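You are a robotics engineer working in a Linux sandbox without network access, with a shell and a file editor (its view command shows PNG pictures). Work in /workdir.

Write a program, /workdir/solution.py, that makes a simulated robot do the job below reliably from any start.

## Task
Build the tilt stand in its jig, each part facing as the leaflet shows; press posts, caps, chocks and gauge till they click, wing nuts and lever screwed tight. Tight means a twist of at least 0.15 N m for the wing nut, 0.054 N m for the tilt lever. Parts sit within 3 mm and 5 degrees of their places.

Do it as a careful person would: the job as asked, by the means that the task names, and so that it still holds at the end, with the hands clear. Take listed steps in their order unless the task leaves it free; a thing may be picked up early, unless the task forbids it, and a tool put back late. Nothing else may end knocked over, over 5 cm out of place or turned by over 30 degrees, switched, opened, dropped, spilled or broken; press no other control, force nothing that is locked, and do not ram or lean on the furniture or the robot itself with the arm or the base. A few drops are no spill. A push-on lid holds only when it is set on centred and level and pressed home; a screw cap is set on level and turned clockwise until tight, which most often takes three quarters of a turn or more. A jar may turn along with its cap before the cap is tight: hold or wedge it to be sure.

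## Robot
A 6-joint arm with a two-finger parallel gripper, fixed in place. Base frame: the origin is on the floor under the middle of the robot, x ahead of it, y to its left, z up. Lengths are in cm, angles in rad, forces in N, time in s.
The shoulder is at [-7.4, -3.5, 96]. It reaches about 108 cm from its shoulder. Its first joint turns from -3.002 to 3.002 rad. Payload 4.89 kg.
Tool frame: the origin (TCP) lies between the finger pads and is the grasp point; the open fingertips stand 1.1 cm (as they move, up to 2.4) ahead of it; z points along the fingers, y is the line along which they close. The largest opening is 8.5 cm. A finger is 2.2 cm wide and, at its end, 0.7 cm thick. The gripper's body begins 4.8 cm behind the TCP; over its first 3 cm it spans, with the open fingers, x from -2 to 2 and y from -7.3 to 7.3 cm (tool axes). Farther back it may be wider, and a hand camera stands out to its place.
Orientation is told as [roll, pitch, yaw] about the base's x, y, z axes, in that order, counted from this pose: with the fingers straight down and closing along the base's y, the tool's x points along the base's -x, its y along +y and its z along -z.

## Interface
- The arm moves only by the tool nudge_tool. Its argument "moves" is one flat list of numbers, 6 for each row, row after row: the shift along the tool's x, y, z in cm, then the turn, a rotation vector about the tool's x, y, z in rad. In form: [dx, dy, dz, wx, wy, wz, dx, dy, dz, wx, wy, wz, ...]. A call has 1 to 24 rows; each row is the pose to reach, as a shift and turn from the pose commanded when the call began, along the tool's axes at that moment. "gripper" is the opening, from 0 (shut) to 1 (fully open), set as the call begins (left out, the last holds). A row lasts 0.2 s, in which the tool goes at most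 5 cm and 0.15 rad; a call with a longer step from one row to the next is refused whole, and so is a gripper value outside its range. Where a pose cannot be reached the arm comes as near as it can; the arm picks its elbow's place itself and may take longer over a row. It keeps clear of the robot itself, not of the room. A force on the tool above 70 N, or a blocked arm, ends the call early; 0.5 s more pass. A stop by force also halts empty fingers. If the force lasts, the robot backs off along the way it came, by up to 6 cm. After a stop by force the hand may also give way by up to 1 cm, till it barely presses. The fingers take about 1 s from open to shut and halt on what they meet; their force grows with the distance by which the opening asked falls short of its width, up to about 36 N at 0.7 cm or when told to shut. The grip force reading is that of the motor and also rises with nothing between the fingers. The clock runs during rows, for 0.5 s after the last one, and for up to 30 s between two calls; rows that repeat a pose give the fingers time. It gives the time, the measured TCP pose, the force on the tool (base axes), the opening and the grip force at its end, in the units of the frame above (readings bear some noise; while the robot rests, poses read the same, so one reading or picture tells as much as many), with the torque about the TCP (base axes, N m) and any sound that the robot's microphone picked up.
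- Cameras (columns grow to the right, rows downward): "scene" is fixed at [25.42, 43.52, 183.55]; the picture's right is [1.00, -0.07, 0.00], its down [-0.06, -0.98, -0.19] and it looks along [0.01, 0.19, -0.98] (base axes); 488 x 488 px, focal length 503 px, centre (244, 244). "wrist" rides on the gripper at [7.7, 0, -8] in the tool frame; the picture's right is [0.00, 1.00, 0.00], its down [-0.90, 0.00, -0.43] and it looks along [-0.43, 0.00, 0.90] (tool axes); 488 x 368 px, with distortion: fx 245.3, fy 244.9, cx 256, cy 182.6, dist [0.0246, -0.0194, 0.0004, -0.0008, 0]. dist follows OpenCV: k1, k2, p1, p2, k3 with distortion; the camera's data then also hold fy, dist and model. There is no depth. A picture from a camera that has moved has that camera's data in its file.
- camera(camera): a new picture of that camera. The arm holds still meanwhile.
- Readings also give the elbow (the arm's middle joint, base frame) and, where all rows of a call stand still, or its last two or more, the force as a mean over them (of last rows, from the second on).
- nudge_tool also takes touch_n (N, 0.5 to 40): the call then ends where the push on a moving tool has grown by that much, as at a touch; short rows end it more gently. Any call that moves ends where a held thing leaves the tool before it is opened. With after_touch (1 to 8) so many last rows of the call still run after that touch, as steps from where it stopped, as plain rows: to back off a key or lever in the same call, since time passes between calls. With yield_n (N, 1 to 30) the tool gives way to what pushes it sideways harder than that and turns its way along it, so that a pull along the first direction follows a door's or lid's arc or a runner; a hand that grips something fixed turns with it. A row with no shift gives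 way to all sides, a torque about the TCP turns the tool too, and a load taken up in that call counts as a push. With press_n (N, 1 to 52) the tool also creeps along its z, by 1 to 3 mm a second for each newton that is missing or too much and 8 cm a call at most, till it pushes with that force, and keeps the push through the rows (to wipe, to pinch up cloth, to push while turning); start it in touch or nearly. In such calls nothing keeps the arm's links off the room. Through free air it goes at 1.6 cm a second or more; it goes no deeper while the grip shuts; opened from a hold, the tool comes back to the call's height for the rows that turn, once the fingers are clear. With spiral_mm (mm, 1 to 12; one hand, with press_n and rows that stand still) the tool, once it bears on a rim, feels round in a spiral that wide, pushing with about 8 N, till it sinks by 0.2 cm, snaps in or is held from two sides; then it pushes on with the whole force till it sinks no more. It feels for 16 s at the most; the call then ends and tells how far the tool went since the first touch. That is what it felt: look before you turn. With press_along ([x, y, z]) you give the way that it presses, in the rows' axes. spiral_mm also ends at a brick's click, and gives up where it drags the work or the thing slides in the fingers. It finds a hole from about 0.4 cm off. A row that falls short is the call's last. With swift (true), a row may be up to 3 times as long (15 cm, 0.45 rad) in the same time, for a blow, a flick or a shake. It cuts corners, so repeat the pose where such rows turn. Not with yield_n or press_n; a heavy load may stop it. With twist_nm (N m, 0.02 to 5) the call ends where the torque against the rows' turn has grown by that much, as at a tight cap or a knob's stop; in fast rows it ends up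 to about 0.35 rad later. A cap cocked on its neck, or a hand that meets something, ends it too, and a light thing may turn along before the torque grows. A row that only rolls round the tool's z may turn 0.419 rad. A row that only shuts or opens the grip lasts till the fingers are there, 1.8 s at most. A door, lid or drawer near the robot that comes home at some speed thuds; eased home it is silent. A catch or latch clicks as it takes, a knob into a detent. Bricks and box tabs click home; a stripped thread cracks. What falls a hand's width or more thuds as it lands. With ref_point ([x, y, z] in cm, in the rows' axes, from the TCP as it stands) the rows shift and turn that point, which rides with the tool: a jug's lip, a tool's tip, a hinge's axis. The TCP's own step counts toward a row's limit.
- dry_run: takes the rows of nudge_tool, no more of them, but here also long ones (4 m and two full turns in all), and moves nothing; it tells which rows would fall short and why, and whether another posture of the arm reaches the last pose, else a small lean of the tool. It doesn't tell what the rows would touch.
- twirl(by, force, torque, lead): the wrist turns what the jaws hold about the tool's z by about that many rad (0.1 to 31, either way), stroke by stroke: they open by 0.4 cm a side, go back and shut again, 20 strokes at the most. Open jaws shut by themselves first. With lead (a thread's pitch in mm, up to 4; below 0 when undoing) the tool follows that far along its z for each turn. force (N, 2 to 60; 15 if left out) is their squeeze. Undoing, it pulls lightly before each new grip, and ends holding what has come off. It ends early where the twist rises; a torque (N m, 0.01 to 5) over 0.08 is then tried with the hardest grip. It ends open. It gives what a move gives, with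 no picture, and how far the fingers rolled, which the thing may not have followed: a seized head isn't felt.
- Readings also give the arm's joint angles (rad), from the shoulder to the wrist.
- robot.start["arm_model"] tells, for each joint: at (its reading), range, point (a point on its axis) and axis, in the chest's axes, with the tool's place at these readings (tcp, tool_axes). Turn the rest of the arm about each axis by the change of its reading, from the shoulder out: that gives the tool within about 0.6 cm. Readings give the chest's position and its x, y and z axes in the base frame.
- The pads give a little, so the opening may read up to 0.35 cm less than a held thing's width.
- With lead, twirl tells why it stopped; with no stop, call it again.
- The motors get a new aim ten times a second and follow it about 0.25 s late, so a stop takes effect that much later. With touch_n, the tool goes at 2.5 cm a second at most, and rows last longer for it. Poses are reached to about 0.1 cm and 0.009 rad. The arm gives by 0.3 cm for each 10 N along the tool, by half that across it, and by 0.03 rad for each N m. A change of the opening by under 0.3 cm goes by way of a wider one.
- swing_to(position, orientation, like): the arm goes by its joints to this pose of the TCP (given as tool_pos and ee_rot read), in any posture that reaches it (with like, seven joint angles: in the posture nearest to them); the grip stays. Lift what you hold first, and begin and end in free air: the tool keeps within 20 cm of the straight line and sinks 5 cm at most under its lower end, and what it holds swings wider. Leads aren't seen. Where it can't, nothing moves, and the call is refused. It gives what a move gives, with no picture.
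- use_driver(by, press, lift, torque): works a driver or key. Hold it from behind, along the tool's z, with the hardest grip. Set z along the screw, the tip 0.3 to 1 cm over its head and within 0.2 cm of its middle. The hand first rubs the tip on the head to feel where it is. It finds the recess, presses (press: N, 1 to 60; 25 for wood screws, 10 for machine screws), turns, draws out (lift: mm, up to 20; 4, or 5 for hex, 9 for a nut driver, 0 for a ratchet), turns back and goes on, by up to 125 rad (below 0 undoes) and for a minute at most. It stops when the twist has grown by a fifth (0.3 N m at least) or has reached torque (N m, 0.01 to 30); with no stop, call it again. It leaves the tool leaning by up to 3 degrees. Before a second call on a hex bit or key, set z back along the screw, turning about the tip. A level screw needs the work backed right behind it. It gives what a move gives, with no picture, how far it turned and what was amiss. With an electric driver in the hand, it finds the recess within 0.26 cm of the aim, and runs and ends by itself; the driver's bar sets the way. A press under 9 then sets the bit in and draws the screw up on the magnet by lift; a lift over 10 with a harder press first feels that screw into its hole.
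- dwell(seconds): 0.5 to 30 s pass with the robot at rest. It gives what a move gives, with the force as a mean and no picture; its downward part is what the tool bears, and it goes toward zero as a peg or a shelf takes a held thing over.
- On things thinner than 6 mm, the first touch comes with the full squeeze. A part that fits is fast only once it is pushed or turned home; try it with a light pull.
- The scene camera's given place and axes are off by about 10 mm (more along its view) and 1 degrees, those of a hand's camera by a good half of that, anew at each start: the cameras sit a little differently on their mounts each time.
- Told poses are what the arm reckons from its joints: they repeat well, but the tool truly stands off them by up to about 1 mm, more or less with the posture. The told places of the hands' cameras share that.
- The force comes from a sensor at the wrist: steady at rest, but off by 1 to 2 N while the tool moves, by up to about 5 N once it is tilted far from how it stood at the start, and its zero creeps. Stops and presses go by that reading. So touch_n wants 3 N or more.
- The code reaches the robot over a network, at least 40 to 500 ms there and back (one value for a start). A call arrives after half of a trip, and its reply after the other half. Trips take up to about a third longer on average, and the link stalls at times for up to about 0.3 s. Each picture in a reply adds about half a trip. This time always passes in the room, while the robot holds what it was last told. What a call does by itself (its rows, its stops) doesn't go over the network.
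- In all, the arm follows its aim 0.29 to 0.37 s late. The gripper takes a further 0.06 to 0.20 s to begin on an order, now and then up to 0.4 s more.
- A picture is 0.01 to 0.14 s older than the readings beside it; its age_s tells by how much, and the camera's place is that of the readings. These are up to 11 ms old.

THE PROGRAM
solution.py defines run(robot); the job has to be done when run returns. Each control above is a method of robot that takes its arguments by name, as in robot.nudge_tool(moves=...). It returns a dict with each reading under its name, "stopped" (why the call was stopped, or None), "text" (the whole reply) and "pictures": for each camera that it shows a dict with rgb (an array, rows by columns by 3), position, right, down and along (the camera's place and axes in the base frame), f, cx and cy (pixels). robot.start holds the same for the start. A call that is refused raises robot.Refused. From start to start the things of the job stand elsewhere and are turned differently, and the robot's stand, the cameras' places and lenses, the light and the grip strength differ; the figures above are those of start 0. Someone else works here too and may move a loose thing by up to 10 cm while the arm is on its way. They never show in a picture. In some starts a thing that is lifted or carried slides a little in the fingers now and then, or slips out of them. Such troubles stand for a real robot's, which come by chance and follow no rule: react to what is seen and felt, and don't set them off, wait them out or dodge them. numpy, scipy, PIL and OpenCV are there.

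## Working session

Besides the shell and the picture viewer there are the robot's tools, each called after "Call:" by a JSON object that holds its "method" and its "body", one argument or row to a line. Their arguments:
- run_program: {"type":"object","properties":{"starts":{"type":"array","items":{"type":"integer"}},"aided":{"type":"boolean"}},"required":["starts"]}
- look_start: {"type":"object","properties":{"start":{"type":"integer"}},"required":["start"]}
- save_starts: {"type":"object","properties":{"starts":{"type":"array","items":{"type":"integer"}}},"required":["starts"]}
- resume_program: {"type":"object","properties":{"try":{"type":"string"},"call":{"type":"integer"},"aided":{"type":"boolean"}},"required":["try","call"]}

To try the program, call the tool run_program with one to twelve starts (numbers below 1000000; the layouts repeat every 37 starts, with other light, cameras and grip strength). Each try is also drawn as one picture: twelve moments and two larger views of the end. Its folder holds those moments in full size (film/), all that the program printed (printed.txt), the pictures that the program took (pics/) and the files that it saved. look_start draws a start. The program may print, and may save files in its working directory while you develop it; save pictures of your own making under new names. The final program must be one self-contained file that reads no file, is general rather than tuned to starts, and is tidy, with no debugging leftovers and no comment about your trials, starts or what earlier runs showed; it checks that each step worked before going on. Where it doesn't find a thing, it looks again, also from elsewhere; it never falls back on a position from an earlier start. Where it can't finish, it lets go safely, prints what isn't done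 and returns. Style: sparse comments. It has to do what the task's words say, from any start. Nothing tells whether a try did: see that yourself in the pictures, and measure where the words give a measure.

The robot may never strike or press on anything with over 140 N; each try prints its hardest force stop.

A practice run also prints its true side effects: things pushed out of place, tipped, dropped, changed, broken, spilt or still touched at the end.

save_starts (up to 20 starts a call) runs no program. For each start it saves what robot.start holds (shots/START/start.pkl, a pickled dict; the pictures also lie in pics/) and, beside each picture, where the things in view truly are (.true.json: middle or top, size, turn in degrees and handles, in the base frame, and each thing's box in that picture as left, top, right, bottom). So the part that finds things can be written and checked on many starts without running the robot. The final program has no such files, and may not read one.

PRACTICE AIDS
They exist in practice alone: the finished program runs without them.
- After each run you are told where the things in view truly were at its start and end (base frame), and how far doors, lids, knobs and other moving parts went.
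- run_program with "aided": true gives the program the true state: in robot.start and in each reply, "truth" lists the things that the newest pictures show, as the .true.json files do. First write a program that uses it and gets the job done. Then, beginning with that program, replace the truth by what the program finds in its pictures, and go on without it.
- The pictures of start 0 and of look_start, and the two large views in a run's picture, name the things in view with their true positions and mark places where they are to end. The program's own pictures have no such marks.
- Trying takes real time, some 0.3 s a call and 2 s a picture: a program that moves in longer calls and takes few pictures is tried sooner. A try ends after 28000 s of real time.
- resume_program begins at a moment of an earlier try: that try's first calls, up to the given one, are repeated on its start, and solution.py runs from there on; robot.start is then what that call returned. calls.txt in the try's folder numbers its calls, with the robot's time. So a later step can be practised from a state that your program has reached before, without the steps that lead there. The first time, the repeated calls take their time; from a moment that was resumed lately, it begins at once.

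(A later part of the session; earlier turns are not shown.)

```bash
cd /workdir; cat src/k_job.py
```

```text
# ---------------------------------------------------------------- the job

class Slot:
    """Where a part belongs on its host. Coming down, it first meets the host entry above that place."""

    def __init__(self, name, kind, at, entry, joint, host=None):
        self.name, self.kind, self.at, self.entry, self.joint, self.host = name, kind, pose(at), entry, joint, host
        self.part = self.twist = None

    @property
    def turns(self):
        count = 12 if self.kind in ROUND + ('nut',) else 2 if self.kind in ('cap', 'chock') else 1
        return [pose(R=rz(2 * PI * k / count)) for k in range(count)]


def leaflet():
    """The slots in the order of the leaflet's steps."""
    sides = (('left', -1), ('right', 1))
    uprights = [Slot(f'{side} upright', 'upright', (s * BEARING_X, 0, SOLE), 2.04, 'set') for side, s in sides]
    platform = Slot('platform', 'platform', (0, 0, AXLE), 1.1, 'set')
    return [*uprights,
            *(Slot(f'{side} washer', 'washer', (s * BEARING_X, STUD_Y, SOLE + FOOT), 1.28, 'drop') for side, s in sides),
            *(Slot(f'{side} wing nut', 'nut', (s * BEARING_X, STUD_Y, SOLE + FOOT + 0.3), 0.98, 'screw') for side, s in sides),
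            *(Slot(f'{side} post', 'post', (s * POST_AT[0], POST_AT[1], BASE_TOP), 0.97, 'snap') for side, s in sides),
            platform,
            *(Slot(f'{side} cap', 'cap', (0, 0, FORK), 0.6, 'snap', host) for (side, _), host in zip(sides, uprights)),
            *(Slot(f'{side} chock', 'chock', (s * 5.29, -2, DECK), 0.65, 'snap', platform) for side, s in sides),
            Slot('gauge', 'gauge', (0, -7.2, DECK), 0.68, 'snap', platform),
            Slot('lever', 'lever', (10.7, 0, 0.62), 1.1, 'screw', platform)]


# how far the hand may lean from the vertical as it fits a part
MOST_LEAN = dict(upright=0.3, washer=0.14, nut=0, post=0.3, platform=0.8, cap=0.4, chock=0.4, gauge=0.4, lever=0)
# the twist that the task asks for and the one aimed at, in N m, and the turn by which it is approached
TIGHT = {'nut': (0.15, 0.4, 0.08), 'lever': (0.054, 0.135, 0.045)}
PITCH, ROLL = 0.1, 2.95
# a washer is let go this far above its seat, where the fingertips still clear the foot
DROP = 0.55


class Shifted(Exception):
    """The stand is not where it was."""


class Job(Hands):
    def __init__(self, robot):
        super().__init__(robot)
        self.slots = leaflet()

    def host(self, slot):
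        return (slot.host.part.shape, slot.host.part.T) if slot.host else (BASE, self.bench.base)

    def seat(self, slot):
        return self.host(slot)[1] @ slot.at

    def on_stud(self, part, slot):
        """Whether a nut or lever stands on its stud already. Its thread may have caught, so it is not lifted."""
        x, y, z = (part.T - self.seat(slot))[:3, 3]
        return slot.joint == 'screw' and np.hypot(x, y) < 0.35 and z < slot.entry - 0.1 and tilt_of(part.T) < 0.2

    def set_aside(self, part):
        part.setbacks += 1
        hold = self.plan.for_righting(part)
        if hold and self.pick(hold):
            self.set_down()

    def make_room(self, slot):
        """Clears parts of other kinds off the base and the platform."""
        for part in self.bench.loose():
            while part.kind != slot.kind and part.setbacks < 3 and self.bench.in_the_way(part) and self.inspect(part):
                self.set_aside(part)

    def free(self, part):
        """Moves the nearest loose part away from one that the hand cannot get at."""
        apart = {p: gap(part.shape, part.T, [(p.shape, p.T)], 6) + p.setbacks for p in self.bench.loose()
                 if p is not part and p.kind not in ('platform', *HOMES)}
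        nearest = min(apart, key=apart.get, default=None)
        if nearest and apart[nearest] < 6 and self.inspect(nearest):
            self.set_aside(nearest)

    def choose_hold(self, part, slot):
        """The best hold on the part, and whether it goes straight to the slot or to a free spot first."""
        goals = [shifted(self.seat(slot), EZ * DROP * (slot.joint == 'drop')) @ turn for turn in slot.turns]
        direct = self.plan.for_fitting(part, goals, MOST_LEAN[slot.kind])
        if self.on_stud(part, slot) or direct and (direct.value > -1.2 - part.moves or part.kind in ('washer', 'platform')):
            return direct, True
        detour = self.plan.for_righting(part)
        if direct and (detour is None or direct.value > detour.value - 0.8):
            return direct, True
        return detour, False

    def fetch(self, slot):
        """Gets a part for the slot into the hand, setting it upright first if need be; one that lies in its place stays there."""
        bench, seat = self.bench, self.seat(slot)[:3, 3]
        for attempt in range(12):
            if attempt == 0 or not bench.loose(slot.kind):
                self.hunt(slot.kind)
            part = min(bench.loose(slot.kind),
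                       key=lambda p: tilt_of(p.T) + p.setbacks + 0.01 * norm(p.centre - seat) - 10 * bench.in_the_way(p))
            if not self.inspect(part):
                continue
            if slot.joint in ('set', 'drop') and alike(part.kind, part.T, self.seat(slot), 0.2, 0.05):
                say('IN PLACE', part.kind, level=0) #dbg
                return part
            if self.on_stud(part, slot):
                part.T = level(part.T)
            hold, direct = self.choose_hold(part, slot)
            if hold: say('plan', direct, hold.width, hold.opening, hold.release, 'value', hold.value, 'slant', slant(part.T @ hold.G), slant(hold.goal @ hold.G), 'G', hold.G[:3, 3], 'to', hold.goal[:3, 3], tilt_of(hold.goal)) #dbg
            if hold is None:
                say('NO PLAN', part.kind, part.centre, level=0) #dbg
                part.setbacks += 1
                self.free(part)
            elif not self.pick(hold, not self.on_stud(part, slot)):
                part.setbacks += 1
            elif direct:
                return part
            else:
                part.moves += 1
                self.set_down()
        raise Stuck(f'no hold on a {slot.kind}')

    def line_up(self, slot):
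        """The pose at which the held part is home, from one picture of it and its host."""
        view, (shape, T) = self.snap(), self.host(slot)
        self.feel(view)
        others = [thing for thing in self.bench.things() if thing[0] is not shape or thing[1] is not T]
        seen = refine(shape, T, [view], others, [0.1, 0.1, 0.03, 0.001, 0.001, 0.005], (4, 3, 2, 1.5))
        found, due = evidence(shape, seen, [view], others)
        say('host', untwist(inv(T) @ seen), round(found), round(due)) #dbg
        if due > 60 and found < 0.35 * due:
            raise Shifted
        return seen @ inv(T) @ self.hold.goal

    def height(self, goal):
        return (self.arm.T @ inv(self.hold.G) - goal)[2, 3]

    def insert(self, slot):
        """Brings the held part onto its pins; tells whether it went on."""
        arm, hold = self.arm, self.hold
        entry = slot.entry - DROP * (slot.joint == 'drop')
        if slot.joint == 'screw':
            hold.goal = hold.goal @ pose(R=rz(arm.kin.roll(hold.goal @ hold.G) + ROLL))
        if not self.carry(shifted(hold.goal @ hold.G, EZ * (entry + 1.0))):
            return False
        # the platform's collars leave little play, and it would twist in the fingers if it felt its way
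        for attempt, aside in enumerate((0.03, 0.1, -0.04, 0.03, 0.17, -0.11) if slot.kind == 'platform' else (0, 0, 0, 0)):
            goal, clicks = self.line_up(slot), arm.clicks
            tool = shifted(goal @ hold.G, EX * aside)
            room = self.plan.room(shifted(tool, EZ * 0.2), hold.width, self.bench.things(), 0.1)
            if room < 0 or slot.joint == 'screw' and slant(tool) > 0.07:
                say('no room', slant(tool), level=0) #dbg
                return False
            arm.settle(shifted(tool, EZ * (entry + 0.3)))
            if self.holding():
                arm.move(shifted(arm.aim, -EZ * (entry + 0.3 + 0.4 * (slot.joint != 'drop'))), step=0.12, touch_n=4)
            say('down', attempt, self.height(goal), entry, arm.force, (arm.T - tool)[:2, 3]) #dbg
            if not self.still_held():
                return False
            if attempt > 1 and self.height(goal) > entry - 0.25 and slot.kind != 'platform':
                arm.press(10, spiral_mm=2)
                say('spiral', self.height(goal), arm.force, (arm.T - tool)[:2, 3]) #dbg
            if slot.joint == 'snap':
                home = self.snap_in(slot, goal, clicks)
            elif slot.joint == 'screw':
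                home = self.height(goal) < entry - 0.2 and self.screw_on(slot, goal)
            else:
                home = self.height(goal) < 0.25
            if home or not self.hold:
                return home
            # if it stands on the pins higher than it should, it hangs that much lower in the fingers
            hold.G = shifted(hold.G, EZ * max(0, self.height(goal) - entry))
            self.lift(entry + 0.6 - self.height(goal))
            if not self.still_held():
                return False
        return False

    def snap_in(self, slot, goal, clicks):
        arm = self.arm
        for force in (12, 20, 28):
            if arm.clicks > clicks or force > 12 and self.height(goal) > slot.entry - 0.35:
                break
            arm.press(force)
            say('press', force, self.height(goal), arm.force, arm.clicks - clicks) #dbg
        if arm.clicks > clicks:
            return True
        return self.holding() and self.height(goal) < 0.15 and self.feel(self.snap()) and self.height(goal) < 0.15

    def turned(self, start, angle, step=0.3, feed=0.0):
        angles = np.linspace(0, angle, int(np.ceil(abs(angle) / step)) + 1)[1:]
        return [start @ pose(EZ * feed * a / (2 * PI), rz(a)) for a in angles]

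    def regrip(self, back):
        """Opens, turns the hand back and shuts it again; gives the torque that is read with nothing held."""
        arm = self.arm
        lift, opening = (1.2, 2.4) if self.hold.part.kind == 'nut' else (0, self.hold.width + 0.8)
        up = arm.aim @ pose(-EZ * lift)
        rolls = self.turned(up, -back, 0.41)
        arm.rows([arm.aim, up] + rolls + [rolls[-1] @ pose(EZ * lift)] * 2, jaw=opening)
        idle = arm.torque[2]
        arm.grip(0)
        return idle

    def screw_on(self, slot, goal):
        """Starts the thread under a light push, runs the part down stroke by stroke and tightens it in small steps."""
        arm, kin = self.arm, self.arm.kin
        least, aim, step = TIGHT[slot.kind]
        idle = [arm.torque[2]]
        free = arm.rows(self.turned(arm.aim, ROLL - kin.roll(arm.aim)), press_n=4, twist_nm=0.2)
        if not self.still_held():
            return False
        if not free and self.height(goal) > 0.3:
            say('cocked', arm.torque, level=0) #dbg
            arm.rows(self.turned(arm.aim, -ROLL - kin.roll(arm.aim)))
            return False
        say('started', self.height(goal), arm.force, arm.torque) #dbg
        for stroke in range(14):
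            if kin.roll(arm.aim) > ROLL - 0.3:
                idle.append(self.regrip(2 * ROLL))
            if not self.still_held():
                return False
            feed = PITCH * (self.height(goal) > -0.25)
            free = arm.rows(self.turned(arm.aim, ROLL - kin.roll(arm.aim), feed=feed), twist_nm=0.75 * least + 0.005)
            say('stroke', stroke, arm.stopped, kin.roll(arm.T), self.height(goal), arm.opening, arm.force, arm.torque) #dbg
            twists = []
            while not free:
                if kin.roll(arm.aim) > ROLL - 0.1:
                    idle.append(self.regrip(PI))
                rolls = self.turned(arm.aim, step, 0.03)
                arm.rows(rolls + rolls[-1:])
                twists.append(arm.torque[2] - np.median(idle))
                if twists[-1] > aim or len(twists) > 15 and sorted(twists)[-3] > 1.4 * least:
                    say('tight', np.array(twists), np.array(idle)) #dbg
                    slot.twist = max(twists)
                    return True
                free = len(twists) > 6 and max(twists[-6:]) < 0.7 * least or len(twists) > 24
            if twists: say('not tight', np.array(twists), np.array(idle), level=0) #dbg
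            if stroke == 8 and self.feel(self.snap()) and self.height(goal) > slot.entry - 0.5:
                return False
        self.let_go()
        raise Stuck(f'the {slot.name} does not come tight')

    def sits(self, slot, part):
        """Looks whether the part sits in its place, if need be from several sides."""
        part.T = T = pose(self.seat(slot)[:3, 3], rz(yaw_of(part.T)))
        others, views = self.bench.things(part), [self.snap()]
        for least in (0.55, 0.47):
            views += self.circle(part.centre, part.shape.radius) if least < 0.5 else []
            seen = refine(part.shape, T, views, others, [0.08, 0.08, 0.1, 0.005, 0.005, 0.02])
            found, due = evidence(part.shape, seen, views, others)
            say('SITS', slot.name, untwist(inv(T) @ seen), round(found), round(due)) #dbg
            if found > least * due and due > 20 and norm((seen - T)[:3, 3]) < 0.28:
                part.T = seen
                return True
        say('DOES NOT SIT', slot.name, level=0) #dbg
        return False

    def put_on(self, slot, part):
        """One try at fitting the held part; tells whether it is in its place with the hand off it."""
        clicks = self.arm.clicks
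        try:
            home = self.screw_on(slot, self.hold.goal) if self.on_stud(part, slot) else self.insert(slot)
        except Shifted:
            say('SHIFTED', level=0) #dbg
            self.put_back()
            self.find_jig()
            return False
        if home:
            self.let_go()
            # what has clicked or come tight is fast, and pulling at it would lift the stand
            return self.sits(slot, part) or slot.joint == 'screw' or slot.joint == 'snap' and self.arm.clicks > clicks
        if self.hold:
            say('PUT BACK', slot.name, level=0) #dbg
            self.put_back()
            self.bench.review(self.circle(self.seat(slot)[:3, 3], 7))
        return False

    def fit(self, slot):
        self.bench.site = slot.kind, self.seat(slot)[:3, 3]
        for _ in range(10):
            self.make_room(slot)
            part = self.fetch(slot)
            if not part.held or self.put_on(slot, part):
                slot.part, part.fitted = part, True
                return
            part.setbacks += 1
        raise Stuck(f'the {slot.name} does not go on')

    def audit(self):
        """The names of the parts that pictures from all round do not show in their places."""
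        views, amiss = self.circle(EZ * 5, 10), []
        for slot in self.slots:
            part, others = slot.part, self.bench.things(slot.part)
            found, due = evidence(part.shape, refine(part.shape, part.T, views, others, FREE / 12, (3, 2, 1.5)), views, others)
            say('audit', slot.name, round(found), round(due)) #dbg
            amiss += [slot.name] * bool(due > 30 and found < 0.3 * due)
        return amiss

    def clear_off(self):
        """Sets down what is still held and takes the hand out of the way."""
        arm = self.arm
        if self.hold:
                self.put_back()
        if self.hold:
            arm.move(shifted(arm.T, -EZ * arm.T[2, 3]), step=0.3, touch_n=3)
            self.let_go()
        arm.move(self.plan.raised(arm.T, 28))

    def run(self):
        try:
            self.find_jig()
            for slot in self.slots:
                self.fit(slot)
            amiss = self.audit()
            print('Not seen in place at the end: ' + ', '.join(amiss) if amiss else 'The tilt stand is built.')
            print(f'Clicks: {self.arm.clicks}. Twists:', ', '.join(f'{s.name} {s.twist:.2f} N m' for s in self.slots if s.twist))
        except Exception as reason:
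            say(__import__('traceback').format_exc()) #dbg
            print(f'Stopped: {reason}. Not done:', ', '.join(slot.name for slot in self.slots if slot.part is None))
        self.clear_off()


def run(robot):
    Job(robot).run()
```

```bash
cd /workdir; cat src/h_plan.py
```

```text
# ---------------------------------------------------------------- planning

ALONG_X, ALONG_Y, ANY_WAY = [0], [PI / 2], np.arange(6) * PI / 6
# closing directions, middle, width, half length and heights of the faces, and how good a hold they give
GRIPS = {
    'upright': [(ALONG_X, (0, 0), 1.4, 1.4, (1.0, FORK), 0.2), (ALONG_Y, (0, 0), 2.8, 0.7, (1.0, FORK), 0)],
    'washer': [(ANY_WAY, (0, 0), 1.8, 0, (0, 0.3), 0)],
    'nut': [(ALONG_Y, (0, 0), 0.4, 1.2, (1.15, 1.9), 0.5), (ALONG_Y, (0, 0), 1.4, 0, (0, 1.0), 0),
            (ALONG_X, (0, 0), 3.2, 0.2, (1.1, 1.57), 0)] + [(ALONG_Y, (s * 1.2, 0), 0.4, 0.35, (0.9, 1.8), -0.3) for s in SIDES],
    'post': [(ANY_WAY, (0, 0), 1.29, 0, (0, 5.38), 0)],
    'platform': [(ALONG_Y, (0, 4.905), 0.57, 2.2, (DECK, 2.25), 0.5), (ALONG_Y, (0, -7.2), 0.8, 1.3, (DECK, 1.48), 0.3)],
    'cap': [(ALONG_X, (0, 0), 1.38, 1.7, (0, 1.3), 0), (ALONG_Y, (0, 0), 3.58, 0.65, (0, 1.3), 0)],
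    'chock': [(ALONG_X, (0, 0), 1.6, 1.7, (0, 1.2), 0), (ALONG_Y, (0, 0), 3.5, 0.8, (0, 1.7), 0)],
    'gauge': [(ALONG_Y, (0, 0), 1.98, 1.8, (0, 2.9), 0), (ALONG_X, (0, 0), 3.78, 0.95, (0, 2.9), 0)],
    'lever': [(ANY_WAY, (0, 0), 2.22, 0, (4.9, 6.3), 0.3), (ANY_WAY, (0, 0), 0.78, 0, (1.3, 4.4), 0)],
}
RIM = Shape([box(11.6, 8.4, (0, BASE_TOP))], step=1.0)
LINK_RADIUS = 6.0


Grips = collections.namedtuple('Grips', 'pose width lean offset value shallow main')


def grip_value(spread, bite, offset):
    return np.log(spread + 0.05) + 0.5 * min(bite, 0.8) - 2 * max(0, 0.7 - bite) - 0.3 * abs(offset)


@functools.lru_cache(None)
def grips(kind):
    """The ways to hold a part by its faces: tool poses in its frame and the facts about each."""
    poses, facts = [], []
    for row, (ways, middle, width, half, heights, worth) in enumerate(GRIPS[kind]):
        u, h = (a.ravel() for a in np.meshgrid(np.linspace(-half, half, 15), np.linspace(*heights, 25)))
        low = kind in ('washer', 'platform') and np.ptp(heights) < 0.7
        for lean in np.arange(-23, 25) * PI / 24:
            z, x = np.array([0, -np.sin(lean), -np.cos(lean)]), np.array([0, -np.cos(lean), np.sin(lean)])
            along, across = u * z[1] + h * z[2], u * x[1] + h * x[2]
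            centre = across.mean()
            for offset in (0, -0.4, 0.4, -0.8, 0.8, -1.3, 1.3):
                beside = abs(across - centre - offset) < 1.0
                if not beside.any():
                    continue
                first = along[beside].min()
                for bite in np.r_[0.24:1.3:0.13, 1.5:3.0:0.35]:
                    held = beside & (along < first + bite - 0.08)
                    if bite > np.ptp(along) + 0.6:
                        break
                    spread = np.sqrt(min(along[held].var(), 0.3) + 0.5 * across[held].var())
                    edge = max(0, abs(across[held].mean() - centre - offset) - 0.4)
                    value = worth + grip_value(spread, bite, offset) - 1.5 * edge
                    G = pose(x * (centre + offset) + z * (first + bite - reach_of_tips(width)), np.array([x, cross(z, x), z]).T)
                    for way, flip in itertools.product(ways, HALF_TURNS[:2]):
                        poses.append(pose((*middle, 0), rz(way)) @ G @ pose(R=flip))
                        facts.append((width, abs(lean), abs(offset) + abs(middle[0]), value, low or bite < 0.7, row == 0))
    return Grips(np.array(poses), *np.array(facts).T)


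def pinches(part):
    """More ways to hold a part, worked out from how it lies: across its whole width, along any level line."""
    points, poses, facts = apply(part.T, part.shape.hull) - part.centre, [], []
    x, y, _ = part.T[:3, abs(part.T[2, :3]).argmin()]
    for k, lean in itertools.product(range(20), np.arange(-6, 7) * 0.13):
        R = rz(np.arctan2(y, x) + k * PI / 20) @ rot(EY * lean) @ DOWN
        p = points @ R
        lo, hi = p[:, 1].min(), p[:, 1].max()
        faces = p[p[:, 1] < lo + 0.04, ::2], p[p[:, 1] > hi - 0.04, ::2]
        first, middle = max(face[:, 1].min() for face in faces), np.mean([face[:, 0].mean() for face in faces])
        for offset, bite in itertools.product(np.arange(-4, 5) * 0.3, np.r_[0.17:0.9:0.1, 1.1, 1.4]):
            a, b = (face[(abs(face[:, 0] - middle - offset) < 0.95) & (face[:, 1] < first + bite)] for face in faces)
            if len(a) and len(b):
                skew = norm(np.max([a.min(0) - b.max(0), b.min(0) - a.max(0), (0, 0)], 0)) / (hi - lo)
                spread = min(0.4, np.sqrt(0.25 * (a.var(0) + b.var(0)).sum()))
                edge = max(0.4, *(abs(face[:, 0].mean() - middle - offset) for face in (a, b))) - 0.4
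                value = (grip_value(spread, bite, offset) - 1.5 * edge - 3 * skew - 12 * abs(lean) * max(0, 0.7 - bite)
                         - (0.5 if k % 10 else 0.2))
                tool = pose(part.centre + R @ (middle + offset, (lo + hi) / 2, first + bite - reach_of_tips(hi - lo)), R)
                for flip in HALF_TURNS[:2]:
                    poses.append(inv(part.T) @ tool @ pose(R=flip))
                    facts.append((round(hi - lo, 1), PI, abs(offset), value, bite < 0.7, False))
    return Grips(np.array(poses), *np.array(facts).T)


def resemble(tools, T):
    return ((np.linalg.norm(tools[:, :3, 3] - T[:3, 3], axis=1) < 0.6) & (abs(tools[:, :3, 1] @ T[:3, 1]) > 0.97)
            & (tools[:, :3, 2] @ T[:3, 2] > 0.97))


def headroom(tools, widths, floor):
    """For many tool poses at once, how far the corners of the hand stay above the floor."""
    least = np.full(len(tools), -1.0)
    for width in np.unique(widths):
        pick = (widths == width) & (tools[:, 2, 2] < -0.35)
        p = tools[pick, :3, :3] @ hand(width + 0.7).corners.T + tools[pick, :3, 3:]
        least[pick] = (p[:, 2] - floor(p[:, 0], p[:, 1])).min(1)
    return least


def slant(tools):
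    return np.arccos(np.clip(-tools[..., 2, 2], -1, 1))


def awkward(tools):
    return 0.4 * slant(tools) ** 2 + 1.5 * np.maximum(0, slant(tools) - 0.95)


def cramped(clearance):
    return np.where(clearance < 0.04, np.inf, 2.0 * np.maximum(0, 0.3 - clearance))


def way_out(tool):
    """The direction nearest to straight up in which open fingers slide off what they held."""
    return unit(EZ - tool[2, 1] * tool[:3, 1])


def standing(shape, turn):
    """The pose in which a shape, turned as given, rests on the origin."""
    return pose(-turn @ shape.centre * (1, 1, 0) - EZ * (shape.corners @ turn[2]).min(), turn)


def openings_round(shape, G, width):
    """The openings, each with its cost, at which the fingers clear the part that they are to grip."""
    if gap(hand(width + 0.3), G, [(shape, HERE)], 0.1) >= 0:
        for extra, cost in ((1.2, 0), (0.7, 0.35), (2.2, 0.05)):
            if gap(hand(width + extra), G, [(shape, HERE)], 0.3) > 0.2:
                yield width + extra, cost


class Hold:
    """A way to hold a part, and the pose that it is to be brought to."""

    def __init__(self, part, G, width, opening, shallow=False):
        self.part, self.G, self.width, self.opening, self.shallow = part, G, width, opening, shallow
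        self.goal, self.release, self.value = None, opening, 0.0


class Planner:
    def __init__(self, kin, bench):
        self.kin, self.bench = kin, bench

    def room(self, tool, opening, others, least=3.0):
        """How far hand and arm stay from the others at that pose; negative if the arm cannot get there."""
        if not self.kin.reaches(tool, 0.7):
            return -1.0
        links = self.kin.links(tool)
        least = min([least] + [shape.depth(apply(inv(T), links)).min() - LINK_RADIUS for shape, T in others if shape.radius > 9])
        return gap(hand(opening), tool, others, least) if least > 0 else least

    def jaw_room(self, shape, T, G, width, others):
        """The cost of having the fingers round a part at pose T, and the opening with which they pass it."""
        tool = T @ G
        best = (np.inf, None)
        shut = self.room(tool, width, others, 0.3)
        steps = [shifted(tool, way_out(tool) * d) for d in (0, 1, 2, 3.5)]
        if shut < 0.04 or not self.kin.reaches(steps[-1], 0.3):
            return best
        if any(gap(hand(width + 1.2), shifted(steps[-1], EZ * d), others, 0.1) < 0.04 for d in (2, 4, 6)):
            return best
        for opening, cost in openings_round(shape, G, width):
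            if cost + cramped(shut) < best[0] and all(gap(hand(opening), U, [(shape, T)], 0.3) > 0.2 for U in steps[1:]):
                cost += cramped(min([shut] + [gap(hand(opening), U, others, 0.3) for U in steps[::2]]))
                if cost < best[0]:
                    best = (cost, opening)
        return best

    def best_hold(self, part, g, hopes, finish, tries=250):
        """Goes through the grips in the order of their promise; finish gives the cost and goal for setting down."""
        tools, others = part.T @ g.pose, self.bench.things(part)
        best, top, queue = None, -np.inf, hopes.copy()
        while tries and queue.max() > top + 0.05:
            i = queue.argmax()
            queue[i] = -np.inf
            if not self.kin.reaches(tools[i], 0.7) or not any(openings_round(part.shape, g.pose[i], g.width[i])):
                continue
            tries -= 1
            cost, opening = self.jaw_room(part.shape, part.T, g.pose[i], g.width[i], others)
            if hopes[i] - cost > top:
                hold = Hold(part, g.pose[i], g.width[i], opening, g.shallow[i])
                cost += finish(hold)
                if hopes[i] - cost > top:
                    best, top = hold, hopes[i] - cost
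                    hold.value = top
            if cost == np.inf:
                queue -= 0.15 * resemble(tools, tools[i])
        return best

    def promise(self, part, g):
        tools = part.T @ g.pose
        failed = sum(resemble(tools, T) for T in part.failed_grips)
        return np.where(headroom(tools, g.width, ground) > 0, g.value - awkward(tools) - 0.7 * failed, -np.inf)

    def seat_cost(self, hold, goals):
        """Picks the goal, among those that look alike, at which the hand has most room."""
        others, best = self.bench.things(hold.part), np.inf
        for goal in sorted(goals, key=lambda T: abs(self.kin.roll(T @ hold.G))):
            cost, opening = self.jaw_room(hold.part.shape, goal, hold.G, hold.width, others)
            if cost < best:
                best, hold.goal, hold.release = cost, goal, opening
            if best < 0.1:
                break
        return best

    def for_fitting(self, part, goals, most_lean):
        """A hold with which the part can go straight to one of the goals; with no lean, one that can screw it on."""
        g = grips(part.kind)
        allowed = (g.lean <= most_lean + 0.01) & ((g.offset == 0) & (g.main > 0) | (most_lean > 0))
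        hopes = np.where(allowed, self.promise(part, g) - (0.8 + 2 * g.shallow) * g.lean - 0.5 * g.offset, -np.inf)
        return self.best_hold(part, g, hopes, lambda hold: self.seat_cost(hold, goals))

    def free_spots(self, part):
        """Places on the board with room round them, the best first; not the same again and again."""
        others = self.bench.things(part)[2:] + [(RIM, HERE)]
        spots = np.stack(np.meshgrid(np.arange(-30, 31, 2.0), np.arange(-10, 15.1, 2), [0.4]), -1).reshape(-1, 3)
        free = np.min([shape.depth(apply(inv(T), spots + EZ * z)) for shape, T in others for z in (0, 1.6)], 0)
        far, away = (np.linalg.norm((spots - p)[:, :2], axis=1) for p in (self.kin.origin, part.centre))
        cost = 1.5 * np.maximum(0, 6 - free) + 0.3 * np.maximum(0, far - 80) + 0.02 * away + 2 * (part.moves > 1) * (away < 8)
        return spots[[i for i in np.argsort(cost) if free[i] > 2][:12]] * (1, 1, 0)

    def spot_cost(self, hold, stance, spots):
        """Picks where and how turned the part is set down in that stance."""
        shape = hold.part.shape
        others = self.bench.things(hold.part)[2:] + [(RIM, HERE)]
        flat = [(BOARD, HERE), (TABLE_TOP, HERE)]
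        for spot in spots:
            # a part that is laid down is to have its top towards the robot, from where the hand can right it
            outward = unit((spot - self.kin.origin) * (1, 1, 0)) * (tilt_of(stance) > 1)
            goals = [pose(spot, rz(yaw)) @ stance for yaw in np.arange(16) * PI / 8]
            for goal in sorted(goals, key=lambda T: self.strain(T @ hold.G) + 2 * max(-0.3, T[:3, 2] @ outward))[:8]:
                if gap(shape, goal, others) > 1.2 and self.room(goal @ hold.G, hold.width + 2, others) > 0.6:
                    cost, hold.release = self.jaw_room(shape, goal, hold.G, hold.width, flat)
                    hold.goal = goal
                    if self.room(goal @ hold.G, hold.width, flat, 0.1) > 0:
                        return cost
        return np.inf

    def strain(self, tool):
        """How awkward a pose is for the arm."""
        q, spare = self.kin.solve(tool)
        knuckle = self.kin.links(tool)[2, 2]
        return 0.1 * abs(q[5]) + 0.5 * abs(q[4] - PI / 2) + 0.2 * max(0, 5 - spare) + 0.15 * max(0, 14 - knuckle)

    def for_setting_down(self, part, g, hopes, turn):
        """A hold with which the part can be set down on a free spot, turned about level axes as given."""
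        stance = standing(part.shape, turn)
        tools = stance @ g.pose
        clear = headroom(tools, g.width, lambda x, y: 0)
        hopes = np.where((clear > 0) & (abs(tools[:, 2, 1]) < 0.3), hopes - awkward(tools), -np.inf)
        spots = self.free_spots(part)
        return self.best_hold(part, g, hopes, lambda hold: self.spot_cost(hold, stance, spots), 150)

    def for_righting(self, part):
        """A hold that brings the part to a free spot, nearer to upright if that can be done.

        A squat part may be let go aslant, and drops onto its foot.
        """
        tilt, squat = tilt_of(part.T), part.kind in ('nut', 'cap', 'chock')
        leans = [(0.22, 0.4), (0.42, 0.9), (0.56, 1.5)] * squat + [(PI / 2, 2)] * (tilt > 1.9)
        stances = [(np.eye(3), 0)] + [(rot(axis * lean), cost) for lean, cost in leans for axis in (EX, -EX, EY, -EY)]
        if tilt > 0.2:
            stances.append((part.T[:3, :3], 2.5 + 2 * part.moves + 5 * self.at_ease(part)))
        g = grips(part.kind)
        if squat or part.kind == 'gauge':
            g = Grips(*map(np.concatenate, zip(g, pinches(part))))
        hopes = self.promise(part, g)
        g, hopes, best = Grips(*(a[hopes > -np.inf] for a in g)), hopes[hopes > -np.inf], None
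        for turn, cost in stances:
            if len(hopes) and (best is None or hopes.max() - cost > best.value):
                hold = self.for_setting_down(part, g, hopes - cost, turn)
                if hold and (best is None or hold.value > best.value):
                    best = hold
        return best

    def at_ease(self, part):
        """Whether the part lies about as well as it would on a free spot."""
        return (norm((part.centre - self.kin.origin)[:2]) < 82 and ground(*part.centre[:2]) == 0
                and gap(part.shape, part.T, self.bench.things(part)[3:] + [(RIM, HERE)]) > 2)

    def viewpoint(self, target, distance, yaw, tilt, opening=8.5):
        """A free pose from which the wrist camera faces the target, looking towards yaw, as near as can be."""
        outward = cross(unit((target - self.kin.origin) * (1, 1, 0)), EZ)
        options = itertools.product(np.arange(0, 0.9, 0.07), (0, -0.3, 0.3, -0.6, 0.6), (0, 3, 7))
        for lean, turn, back in sorted(options, key=lambda o: o[0] + 0.5 * abs(o[1]) + 0.05 * o[2]):
            R = rot(outward * lean) @ rz(yaw + turn) @ rot(EX * tilt) @ rz(PI / 2) @ DOWN
            tool = pose(target - R @ (CAMERA_AT + CAMERA_AXIS * (distance + back)), R)
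            if self.kin.reaches(tool, 1.5, 0.15) and self.room(tool, opening, self.bench.things()) > 1.5:
                return tool
        return None

    def raised(self, tool, height):
        """The pose lifted to that height, and drawn in as far as the arm's reach demands."""
        tool = shifted(tool, EZ * max(0, height - tool[2, 3]))
        inward = unit((self.kin.origin - tool[:3, 3]) * (1, 1, 0))
        return shifted(tool, inward * 1.3 * max(0, 0.8 - self.kin.solve(tool)[1]))

    def clearance(self, tool, openings, hold=None):
        """How far the hand, at any of the openings, and its load stay from everything else."""
        others, least = self.bench.things(), 1.5
        for opening in openings:
            least = gap(hand(opening), tool, others, least)
        return gap(hold.part.shape, tool @ inv(hold.G), others, least) if hold else least

    def side_step(self, tool, hold):
        """The level step after which the held part can rise past whatever hangs over it."""
        def room(step):
            way = [step * 0.3, step * 0.6] + [step + EZ * z for z in np.arange(0, 7, 0.7)]
            return min(0.4, *(self.clearance(shifted(tool, d), [hold.width], hold) for d in way))

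        steps = [0 * EX] + [r * rz(k * PI / 4)[:, 0] for r in (1.5, 3) for k in range(8)]
        return steps[0] if room(steps[0]) > 0.3 else max(steps, key=room)

    def route(self, start, goal, openings, hold=None):
        """Waypoints from start to goal that keep hand and load clear, as low as that allows."""
        need = np.clip(min(self.clearance(U, openings, hold) for U in (start, goal)) - 0.05, 0.6, 1.4)
        for height in [-np.inf] + list(min(start[2, 3], goal[2, 3]) + np.arange(2, 24, 2.5)):
            ends = self.raised(start, height), self.raised(goal, height)
            if all(self.clearance(U, openings, hold) >= (need if height < 0 else 1.4) for U in self.kin.path(*ends, 1.2, 0.15)):
                break
        return [U for U, end in zip(ends, (start, goal)) if norm((U - end)[:3, 3]) > 0.3] + [goal]
```

```bash
cd /workdir; cat src/j_hands.py src/g_bench.py
```

```text
# ---------------------------------------------------------------- handling

ABOVE = 3.5


class Hands(Eyes):
    """Picks parts up and sets them down."""

    def pick(self, hold, lift=True):
        """Takes hold of a part, after a last look at it from above; tells whether it is in the hand."""
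        arm, part = self.arm, hold.part
        away = way_out(part.T @ hold.G)
        if not self.go(shifted(part.T @ hold.G, away * ABOVE), hold.opening):
            return False
        view, others = self.snap(), self.bench.things(part)
        T = refine(part.shape, part.T, [view], others, [0.08, 0.08, 0.025, 0.004, 0.004, 0.02], (3, 2, 1.5))
        found, due = evidence(part.shape, T, [view], others)
        say('last look', untwist(inv(part.T) @ T), round(found), round(due)) #dbg
        if due > 12 and found < 0.4 * due:
            return False
        part.T = T
        tool = T @ hold.G
        arm.settle(shifted(tool, away * (ABOVE - 0.5)), 0.08)
        if arm.move(tool, step=0.5, hold=1, touch_n=5):
            arm.settle(tool, 0.05)
        if np.hypot(*untwist(inv(tool) @ arm.T)[[0, 2]]) < 0.2:
            if hold.shallow and (part.kind == 'platform' or gap(fingers(hold.width), shifted(tool, -EZ * 0.25), others) < 0):
                arm.grip(hold.width + 0.6)
                arm.move(shifted(tool, -EZ * 0.5), step=0.08, touch_n=3)
                arm.press(3, 2)
            x, _, z, _, pitch, _ = untwist(inv(tool) @ arm.T)
            self.close_on(hold)
            say('grip', part.kind, hold.width, arm.opening, x, z, arm.force) #dbg
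            if max(0.2, hold.width - 0.4) < arm.opening < hold.width + 0.2:
                hold.G = hold.G @ twist([x, 0, z, 0, pitch, 0])
                self.hold, part.held = hold, True
                if not lift or self.lift_clear() or not self.holding():
                    return self.still_held()
                self.hold, part.held = None, False
            arm.grip(hold.opening)
        say('pick failed', untwist(inv(tool) @ arm.T), arm.force, level=0) #dbg
        part.failed_grips.append(tool)
        self.withdraw(part)
        return False

    def close_on(self, hold):
        if hold.width > 0.8:
            self.arm.grip(hold.width - 0.2)
        self.arm.grip(0)

    def lift(self, height):
        """Lifts the held part; stops if it is caught on something."""
        return self.arm.move(shifted(self.arm.T, EZ * height), step=0.5, touch_n=15)

    def lift_clear(self):
        """Lifts the held part off its place, and out from under the platform if it lay there."""
        if not self.lift(2.5):
            return False
        step = self.plan.side_step(self.arm.T, self.hold)
        if step.any(): say('SIDE STEP', step, level=0) #dbg
        return not step.any() or self.arm.move(shifted(self.arm.T, step), step=0.5, touch_n=8) and self.lift(6)

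    def withdraw(self, part):
        """Draws the open fingers off a part until they are above it."""
        arm = self.arm
        away = way_out(arm.T)
        overlap = apply(part.T, part.shape.corners)[:, 2].max() - apply(arm.T, hand(arm.opening).corners)[:, 2].min()
        goal = shifted(arm.T, away * max(2.0, (overlap + 2) / away[2]))
        arm.aim = arm.T
        arm.move(goal, step=1.2, hold=1)
        arm.settle(goal, 0.4)

    def let_go(self):
        arm, hold = self.arm, self.hold
        hold.part.T = arm.T @ inv(hold.G)
        self.hold, hold.part.held = None, False
        arm.grip(hold.release)
        self.withdraw(hold.part)

    def still_held(self):
        """Whether the part is in the fingers; if it has slipped out, it is looked for below."""
        if self.holding():
            return True
        arm, hold = self.arm, self.hold
        arm.wait(1.0)
        say('LOST', hold.part.kind, arm.opening, arm.T[:3, 3], level=0) #dbg
        if arm.opening > 0.2:
            hold.width = arm.opening
            self.put_back()
            return False
        below = apply(arm.T @ inv(hold.G), hold.part.shape.centre)
        self.hold, hold.part.held, hold.part.T = None, False, None
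        arm.move(self.plan.raised(arm.T, max(14, arm.T[2, 3] + 5)))
        self.bench.review(self.circle(self.bench.surface(below) + EZ, 7))
        return False

    def carry(self, tool):
        there = self.go(tool)
        if not self.still_held():
            return False
        if not there:
            raise Stuck('the way is blocked')
        return True

    def feel(self, view):
        """Measures in a picture how the part sits in the fingers."""
        hold = self.hold
        shape, tool = hold.part.shape, view.tool
        T = tool @ inv(hold.G)
        view.free[:] = True
        others = in_reach(shape, T, self.bench.things()) + [(fingers(view.opening), tool)]
        axes = np.c_[cross(tool[:3, 1], way_out(tool)), tool[:3, 1], way_out(tool)]
        pads = apply(hold.G, EZ * (reach_of_tips(hold.width) - 0.5))
        sigma = [0.04, 0.05, 0.08, 0.03 if hold.part.kind == 'platform' else 0.006, 0.02 if shape.radius > 2.8 else 0.006, 0.006]

        def fit(drop, swing):
            start = about(T, pads, np.r_[-drop * axes[:, 2], swing * axes[:, 1]])
            U = refine(shape, start, [view], others, sigma, (4, 3, 2, 1.5), axes, pivot=pads)
            found, due = evidence(shape, U, [view], others)
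            return found - 0.3 * due - 50 * abs(swing), found / due, U, due

        best = fit(0, 0)
        if best[1] < 0.6:
            # one picture hardly tells depth, so a slide counts only where it explains much more
            slides = itertools.product((0, 0.2, 0.45, 0.7, 1.0), (0, -0.1, 0.1, -0.2, 0.2))
            slid = max(itertools.starmap(fit, slides), key=lambda r: r[0])
            if slid[0] > best[0] + 8 + 0.06 * best[3]:
                best = slid
        say('feel', round(best[0]), round(best[1], 2), untwist(inv(T) @ best[2])) #dbg
        if best[1] > 0.4:
            hold.G = inv(best[2]) @ tool
        view.load = [(shape.solids, tool @ inv(hold.G))]
        view.hide_hand()
        return best[1] > 0.4

    def set_down(self):
        """Sets the held part down at its goal, by touch."""
        arm, hold = self.arm, self.hold
        if not self.carry(shifted(hold.goal @ hold.G, EZ * 1.8)):
            return
        self.feel(self.snap())
        tool = hold.goal @ hold.G
        if not arm.kin.reaches(tool, 0.3):
            tool = shifted(arm.T, -EZ * 1.8)
        arm.settle(shifted(tool, EZ * 1.0), 0.1)
        arm.move(shifted(arm.aim, -EZ * 2.0), step=0.15, touch_n=3)
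        say('set down', (arm.T - tool)[2, 3], arm.force) #dbg
        if self.still_held():
            self.let_go()

    def put_back(self):
        """Sets the held part down where it came from, or on a free spot if that was a peg or the stand."""
        hold, part = self.hold, self.hold.part
        stance, came_from = standing(part.shape, hold.goal[:3, :3]), (part.T, max(hold.opening, hold.width + 0.7))
        low = min(0, apply(stance @ hold.G, hand(hold.width).corners)[:, 2].min() - 0.1)
        elsewhere = part.kind in HOMES or self.bench.in_the_way(part)
        if not elsewhere or self.plan.spot_cost(hold, shifted(stance, -EZ * low), self.plan.free_spots(part)) == np.inf:
            hold.goal, hold.release = came_from
        self.set_down()


# ---------------------------------------------------------------- what lies where

class Part:
    def __init__(self, kind):
        self.kind, self.shape = kind, SHAPES[kind]
        self.T = None
        self.held = self.fitted = False
        self.setbacks = self.moves = 0
        self.failed_grips = []

    @property
    def centre(self):
        return apply(self.T, self.shape.centre)


def greyness(view):
    """How much each pixel looks like steel or black plastic with a sharp edge near by, between 0 and 1."""
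    red, yellow, light = cv2.split(view.tone - view.tint)
    warm = red + yellow
    usual = cv2.medianBlur(np.clip(128 + 50 * light, 0, 255).astype(np.uint8), 41).astype(np.float32) / 50 - 2.56
    grey = np.maximum(np.exp(-((warm - 0.45) / 0.22) ** 2), np.clip(3 * (abs(light - usual) - 0.4), 0, 1))
    gy, gx = np.gradient(cv2.merge([1.5 * warm, light]), axis=(0, 1))
    sharp = cv2.dilate((gx ** 2 + gy ** 2).sum(2), np.ones((7, 7), np.uint8))
    return grey * sharp / (sharp + 0.08 ** 2)


class Bench:
    """The jig, the leaflet and the parts, as last seen."""

    CELL = 0.25

    def __init__(self):
        self.base = HERE
        self.leaflet = pose((0, 24, TABLE), rot(EX * LEAFLET_LEAN))
        self.parts = [Part(kind) for kind in KIT]
        self.suspects = []
        # the kind of part being fitted and its place, where one that is lost may have stayed
        self.site = None
        self.grid = np.stack(np.meshgrid(np.arange(-52, 52, self.CELL), np.arange(-18.5, 32, self.CELL), [0]), -1)[:, :, 0]

    def things(self, *without):
        return ([(TABLE_TOP, HERE), (BOARD, HERE), (BASE, self.base), (HOLDERS, HERE), (LEAFLET, self.leaflet), (WALLS, HERE)]
                + [(p.shape, p.T) for p in self.parts if p.T is not None and not p.held and p not in without])

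    def missing(self):
        return [p for p in self.parts if p.T is None]

    def loose(self, kind=None):
        return [p for p in self.parts if kind in (p.kind, None) and p.T is not None and not p.held and not p.fitted]

    def in_the_way(self, part):
        """Whether the part lies on the platform, or any of it over the base."""
        if part.T is None or part.kind == 'platform':
            return False
        over_base = (abs(apply(part.T, part.shape.hull)[:, :2]) < BASE.hi[:2]).all(1).any()
        return over_base or BASE_TOP <= self.surface(part.centre)[2] < part.centre[2]

    def surface(self, points):
        """The points brought down onto the table, the board, the base or the platform's deck."""
        height = ground(points[..., 0], points[..., 1])
        platform = self.parts[0]
        if platform.T is not None and not platform.held:
            deck = apply(inv(platform.T), points) * (1, 1, 0) + EZ * DECK
            height = np.where(platform.shape.solids[0].depth(deck) < 0.01, apply(platform.T, deck)[..., 2], height)
        return points * (1, 1, 0) + np.multiply.outer(height, EZ)

    def find_leaflet(self, views):
        across = np.arange(-20, 21, 2.0)
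        sheet = np.array([(x, y, 0) for x in across for y in (0.5, 2, 4, 7)]
                         + [(x, y, 0) for x in (-20.5, 20.5) for y in range(1, 14)])
        beside = np.array([(x, -1.2, 0) for x in across] + [(x, y, 0) for x in (-22, 22) for y in range(1, 14)])
        shifts = np.stack(np.meshgrid(np.arange(-14, 14.1), np.arange(18, 34, 0.7), [TABLE]), -1).reshape(-1, 1, 3)
        whites = []
        for view in views:
            red, yellow, light = cv2.split(view.tone - view.tint)
            white = (abs(red + yellow - 0.48) < 0.2) & (light > -0.2) & view.free
            whites.append(cv2.GaussianBlur(white.astype(np.float32), (0, 0), 2))
        best = (-np.inf, None)
        for yaw in np.arange(-0.28, 0.29, 0.04):
            R = rz(yaw) @ rot(EX * LEAFLET_LEAN)
            score = sum(sign * sample(white, view.pixel(points @ R.T + shifts), cv2.BORDER_CONSTANT).mean(1)
                        for view, white in zip(views, whites) for sign, points in ((1, sheet), (-1, beside)))
            if score.max() > best[0]:
                best = (score.max(), pose(shifts[score.argmax(), 0], R))
        self.leaflet = best[1]

    def votes(self, views, layers, height, blur, kind=None):
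        """A map of the bench: how far the views agree that something of the layer stands there."""
        total, count = 0, 0
        known = [([s for s in shape.solids if s.tag not in ('table', 'board', 'base', 'plate')], T)
                 for shape, T in self.things() if shape is not WALLS]
        sheet = [(LEAFLET.solids, shifted(self.leaflet, (x, -1, 0))) for x in (-1.5, 1.5)]
        same_hue = [(p.shape.solids, p.T) for p in self.parts
                    if p.T is not None and (p.kind == kind or {p.kind, kind} == {'upright', 'gauge'})]
        shadows = [(p.shape.solids[:1], shifted(p.T, (x, -0.3, -p.T[2, 3] - 0.5)))
                   for p in self.loose('platform') for x in (-0.5, 0.5)]
        decks = [(p.shape.solids[:1], p.T) for p in self.parts[:1] if p.T is not None and not p.held]
        floor = self.surface(self.grid)
        points, on_deck = floor + EZ * height, floor[..., 2] > BASE_TOP
        for view, layer in zip(views, layers):
            unexplained = ~view.cover(known, 2) | bool(kind) & (layer > 0.8) & ~view.cover(same_hue, 4)
            free = view.free & unexplained & ~view.cover(sheet, 2) & view.cover([(TABLE_TOP.solids, HERE)], 1)
            uv, weight = view.pixel(points), np.minimum(1, (30 / np.linalg.norm(points - view.eye, axis=2)) ** 3)
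            beside, within = ~view.cover(decks + shadows, 2), ~ndimage.binary_dilation(~view.cover(decks), iterations=3)
            for usable, where in ((free & beside, ~on_deck), (free & within, on_deck)):
                total = total + where * weight * sample((layer * usable).astype(np.float32), uv, cv2.BORDER_CONSTANT)
                count = count + where * weight * sample(usable.astype(np.float32), uv, cv2.BORDER_CONSTANT)
        return cv2.GaussianBlur(total / (count + 0.6), (0, 0), blur / self.CELL)

    def peaks(self, votes, least, apart):
        rows, cols = np.nonzero((votes == ndimage.maximum_filter(votes, int(2 * apart / self.CELL) + 1)) & (votes > least))
        order = np.argsort(-votes[rows, cols])
        return self.surface(self.grid[rows[order], cols[order]])

    def viewing(self, views, point, most=4):
        """The nearest views that show a point."""
        def shows(view):
            uv = view.pixel(point + np.vstack([np.eye(3), -np.eye(3)]))
            return view.sees(uv, 6).sum() >= 5 and not any(
                shape.entry(apply(inv(T), view.eye), apply(inv(T), point[None] + EZ))[0] < 1 for shape, T in self.things()[:5])
        return sorted(filter(shows, views), key=lambda v: norm(v.eye - point))[:most]

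    def identify(self, spot, kinds, views, count=6):
        """The kind of part that fits best at a spot on the bench: (merit, share of edges seen, pose, kind)."""
        results = [(-np.inf, 0, None, None)]
        for kind in kinds:
            tall = SHAPES[kind].radius > 2.5
            centre = spot + EZ * (2.0 if tall else 0.9)
            near = self.viewing(views, centre)
            if len(near) > 1:
                results.append((*locate(kind, centre, near, self.things(), count, 8 if tall else 6), kind))
        value, share, T, kind = max(results, key=lambda r: r[0])
        if 0.4 < share < 0.68 and value > 10:
            centre = apply(T, SHAPES[kind].centre)
            results.append((*locate(kind, centre, self.viewing(views, centre, 5) or near, self.things(), 2 * count), kind))
        return max(results, key=lambda r: r[0])

    def claim(self, kind, T):
        centre = apply(T, SHAPES[kind].centre)
        if all(norm(p.centre - centre) > 0.6 for p in self.parts if p.T is not None and not p.held):
            next(p for p in self.missing() if p.kind == kind).T = T

    def lacks(self, kind):
        return any(p.kind == kind for p in self.missing())

    def search_by_colour(self, kind, views):
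        size = SHAPES[kind].radius
        for height in (2.2, 7.0) if kind == 'platform' else (0.8, 2.8):
            votes = self.votes(views, [v.colour(kind) for v in views], height, size / 4, kind)
            for spot in self.peaks(votes, 0.12, size)[:3]:
                value, share, T, _ = self.identify(spot + EZ * (height > 2.5) * (height - 1), [kind], views)
                if share > 0.4 and value > 0:
                    return self.claim(kind, T)

    def search(self, views):
        """Looks in the views for every part whose place is not known."""
        if self.site and self.lacks(self.site[0]):
            value, share, T, kind = self.identify(self.site[1], self.site[:1], views)
            if share > 0.6 and value > 25:
                self.claim(kind, T)
        for kind in [p.kind for p in self.missing() if p.kind in HUES]:
            self.search_by_colour(kind, views)
        for kind, homes in HOMES.items():
            for home in homes:
                shape = SHAPES[kind]
                near = self.viewing(views, home + shape.centre)
                if len(near) > 1 and self.lacks(kind) and not any(norm(T[:3, 3] - home) < 1 for _, T in self.things()):
                    T = refine(shape, pose(home), near, (), FLAT * (0.1, 0.1, 10, 1, 1, 0.01), (2, 2, 1.5))
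                    if np.divide(*evidence(shape, T, near, self.things())) > 0.5:
                        self.claim(kind, T)
        if all(p.kind in HUES for p in self.missing()):
            return
        layers = [greyness(v) * (1 - 0.8 * seams(v, [(BOARD, HERE)])) for v in views]
        for spot in self.peaks(self.votes(views, layers, 0.6, 0.6), 0.12, 1.5)[:20]:
            kinds = {p.kind for p in self.missing()} - set(HUES)
            known = [(p, 0.2 if p.fitted and p.kind in HUES else 0.9) for p in self.parts if p.T is not None]
            if not kinds or any(p.shape.depth(apply(inv(p.T), spot + EZ * 0.6)) < margin for p, margin in known):
                continue
            value, share, T, kind = self.identify(spot, sorted(kinds), views)
            say('spot', spot[:2], kind, round(max(value, -99)), round(share, 2), level=2) #dbg
            if share > 0.6 and value > 30:
                self.claim(kind, T)
            elif value > 5 and all(norm(spot - other) > 3 for _, other in self.suspects):
                self.suspects.append((value, spot))

    def review(self, views, *without):
        """Forgets the loose parts that are no longer where they were, and looks for the missing ones."""
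        for part in self.loose():
            if part not in without:
                near, others = self.viewing(views, part.centre), self.things(part)
                found, due = evidence(part.shape, refine(part.shape, part.T, near, others, FREE / 8, (3, 2)), near, others)
                if len(near) > 1 and due > 40 and found < 0.38 * due:
                    say('gone', part.kind, part.centre, found, due) #dbg
                    part.T = None
        if self.missing():
            self.search(views)
```

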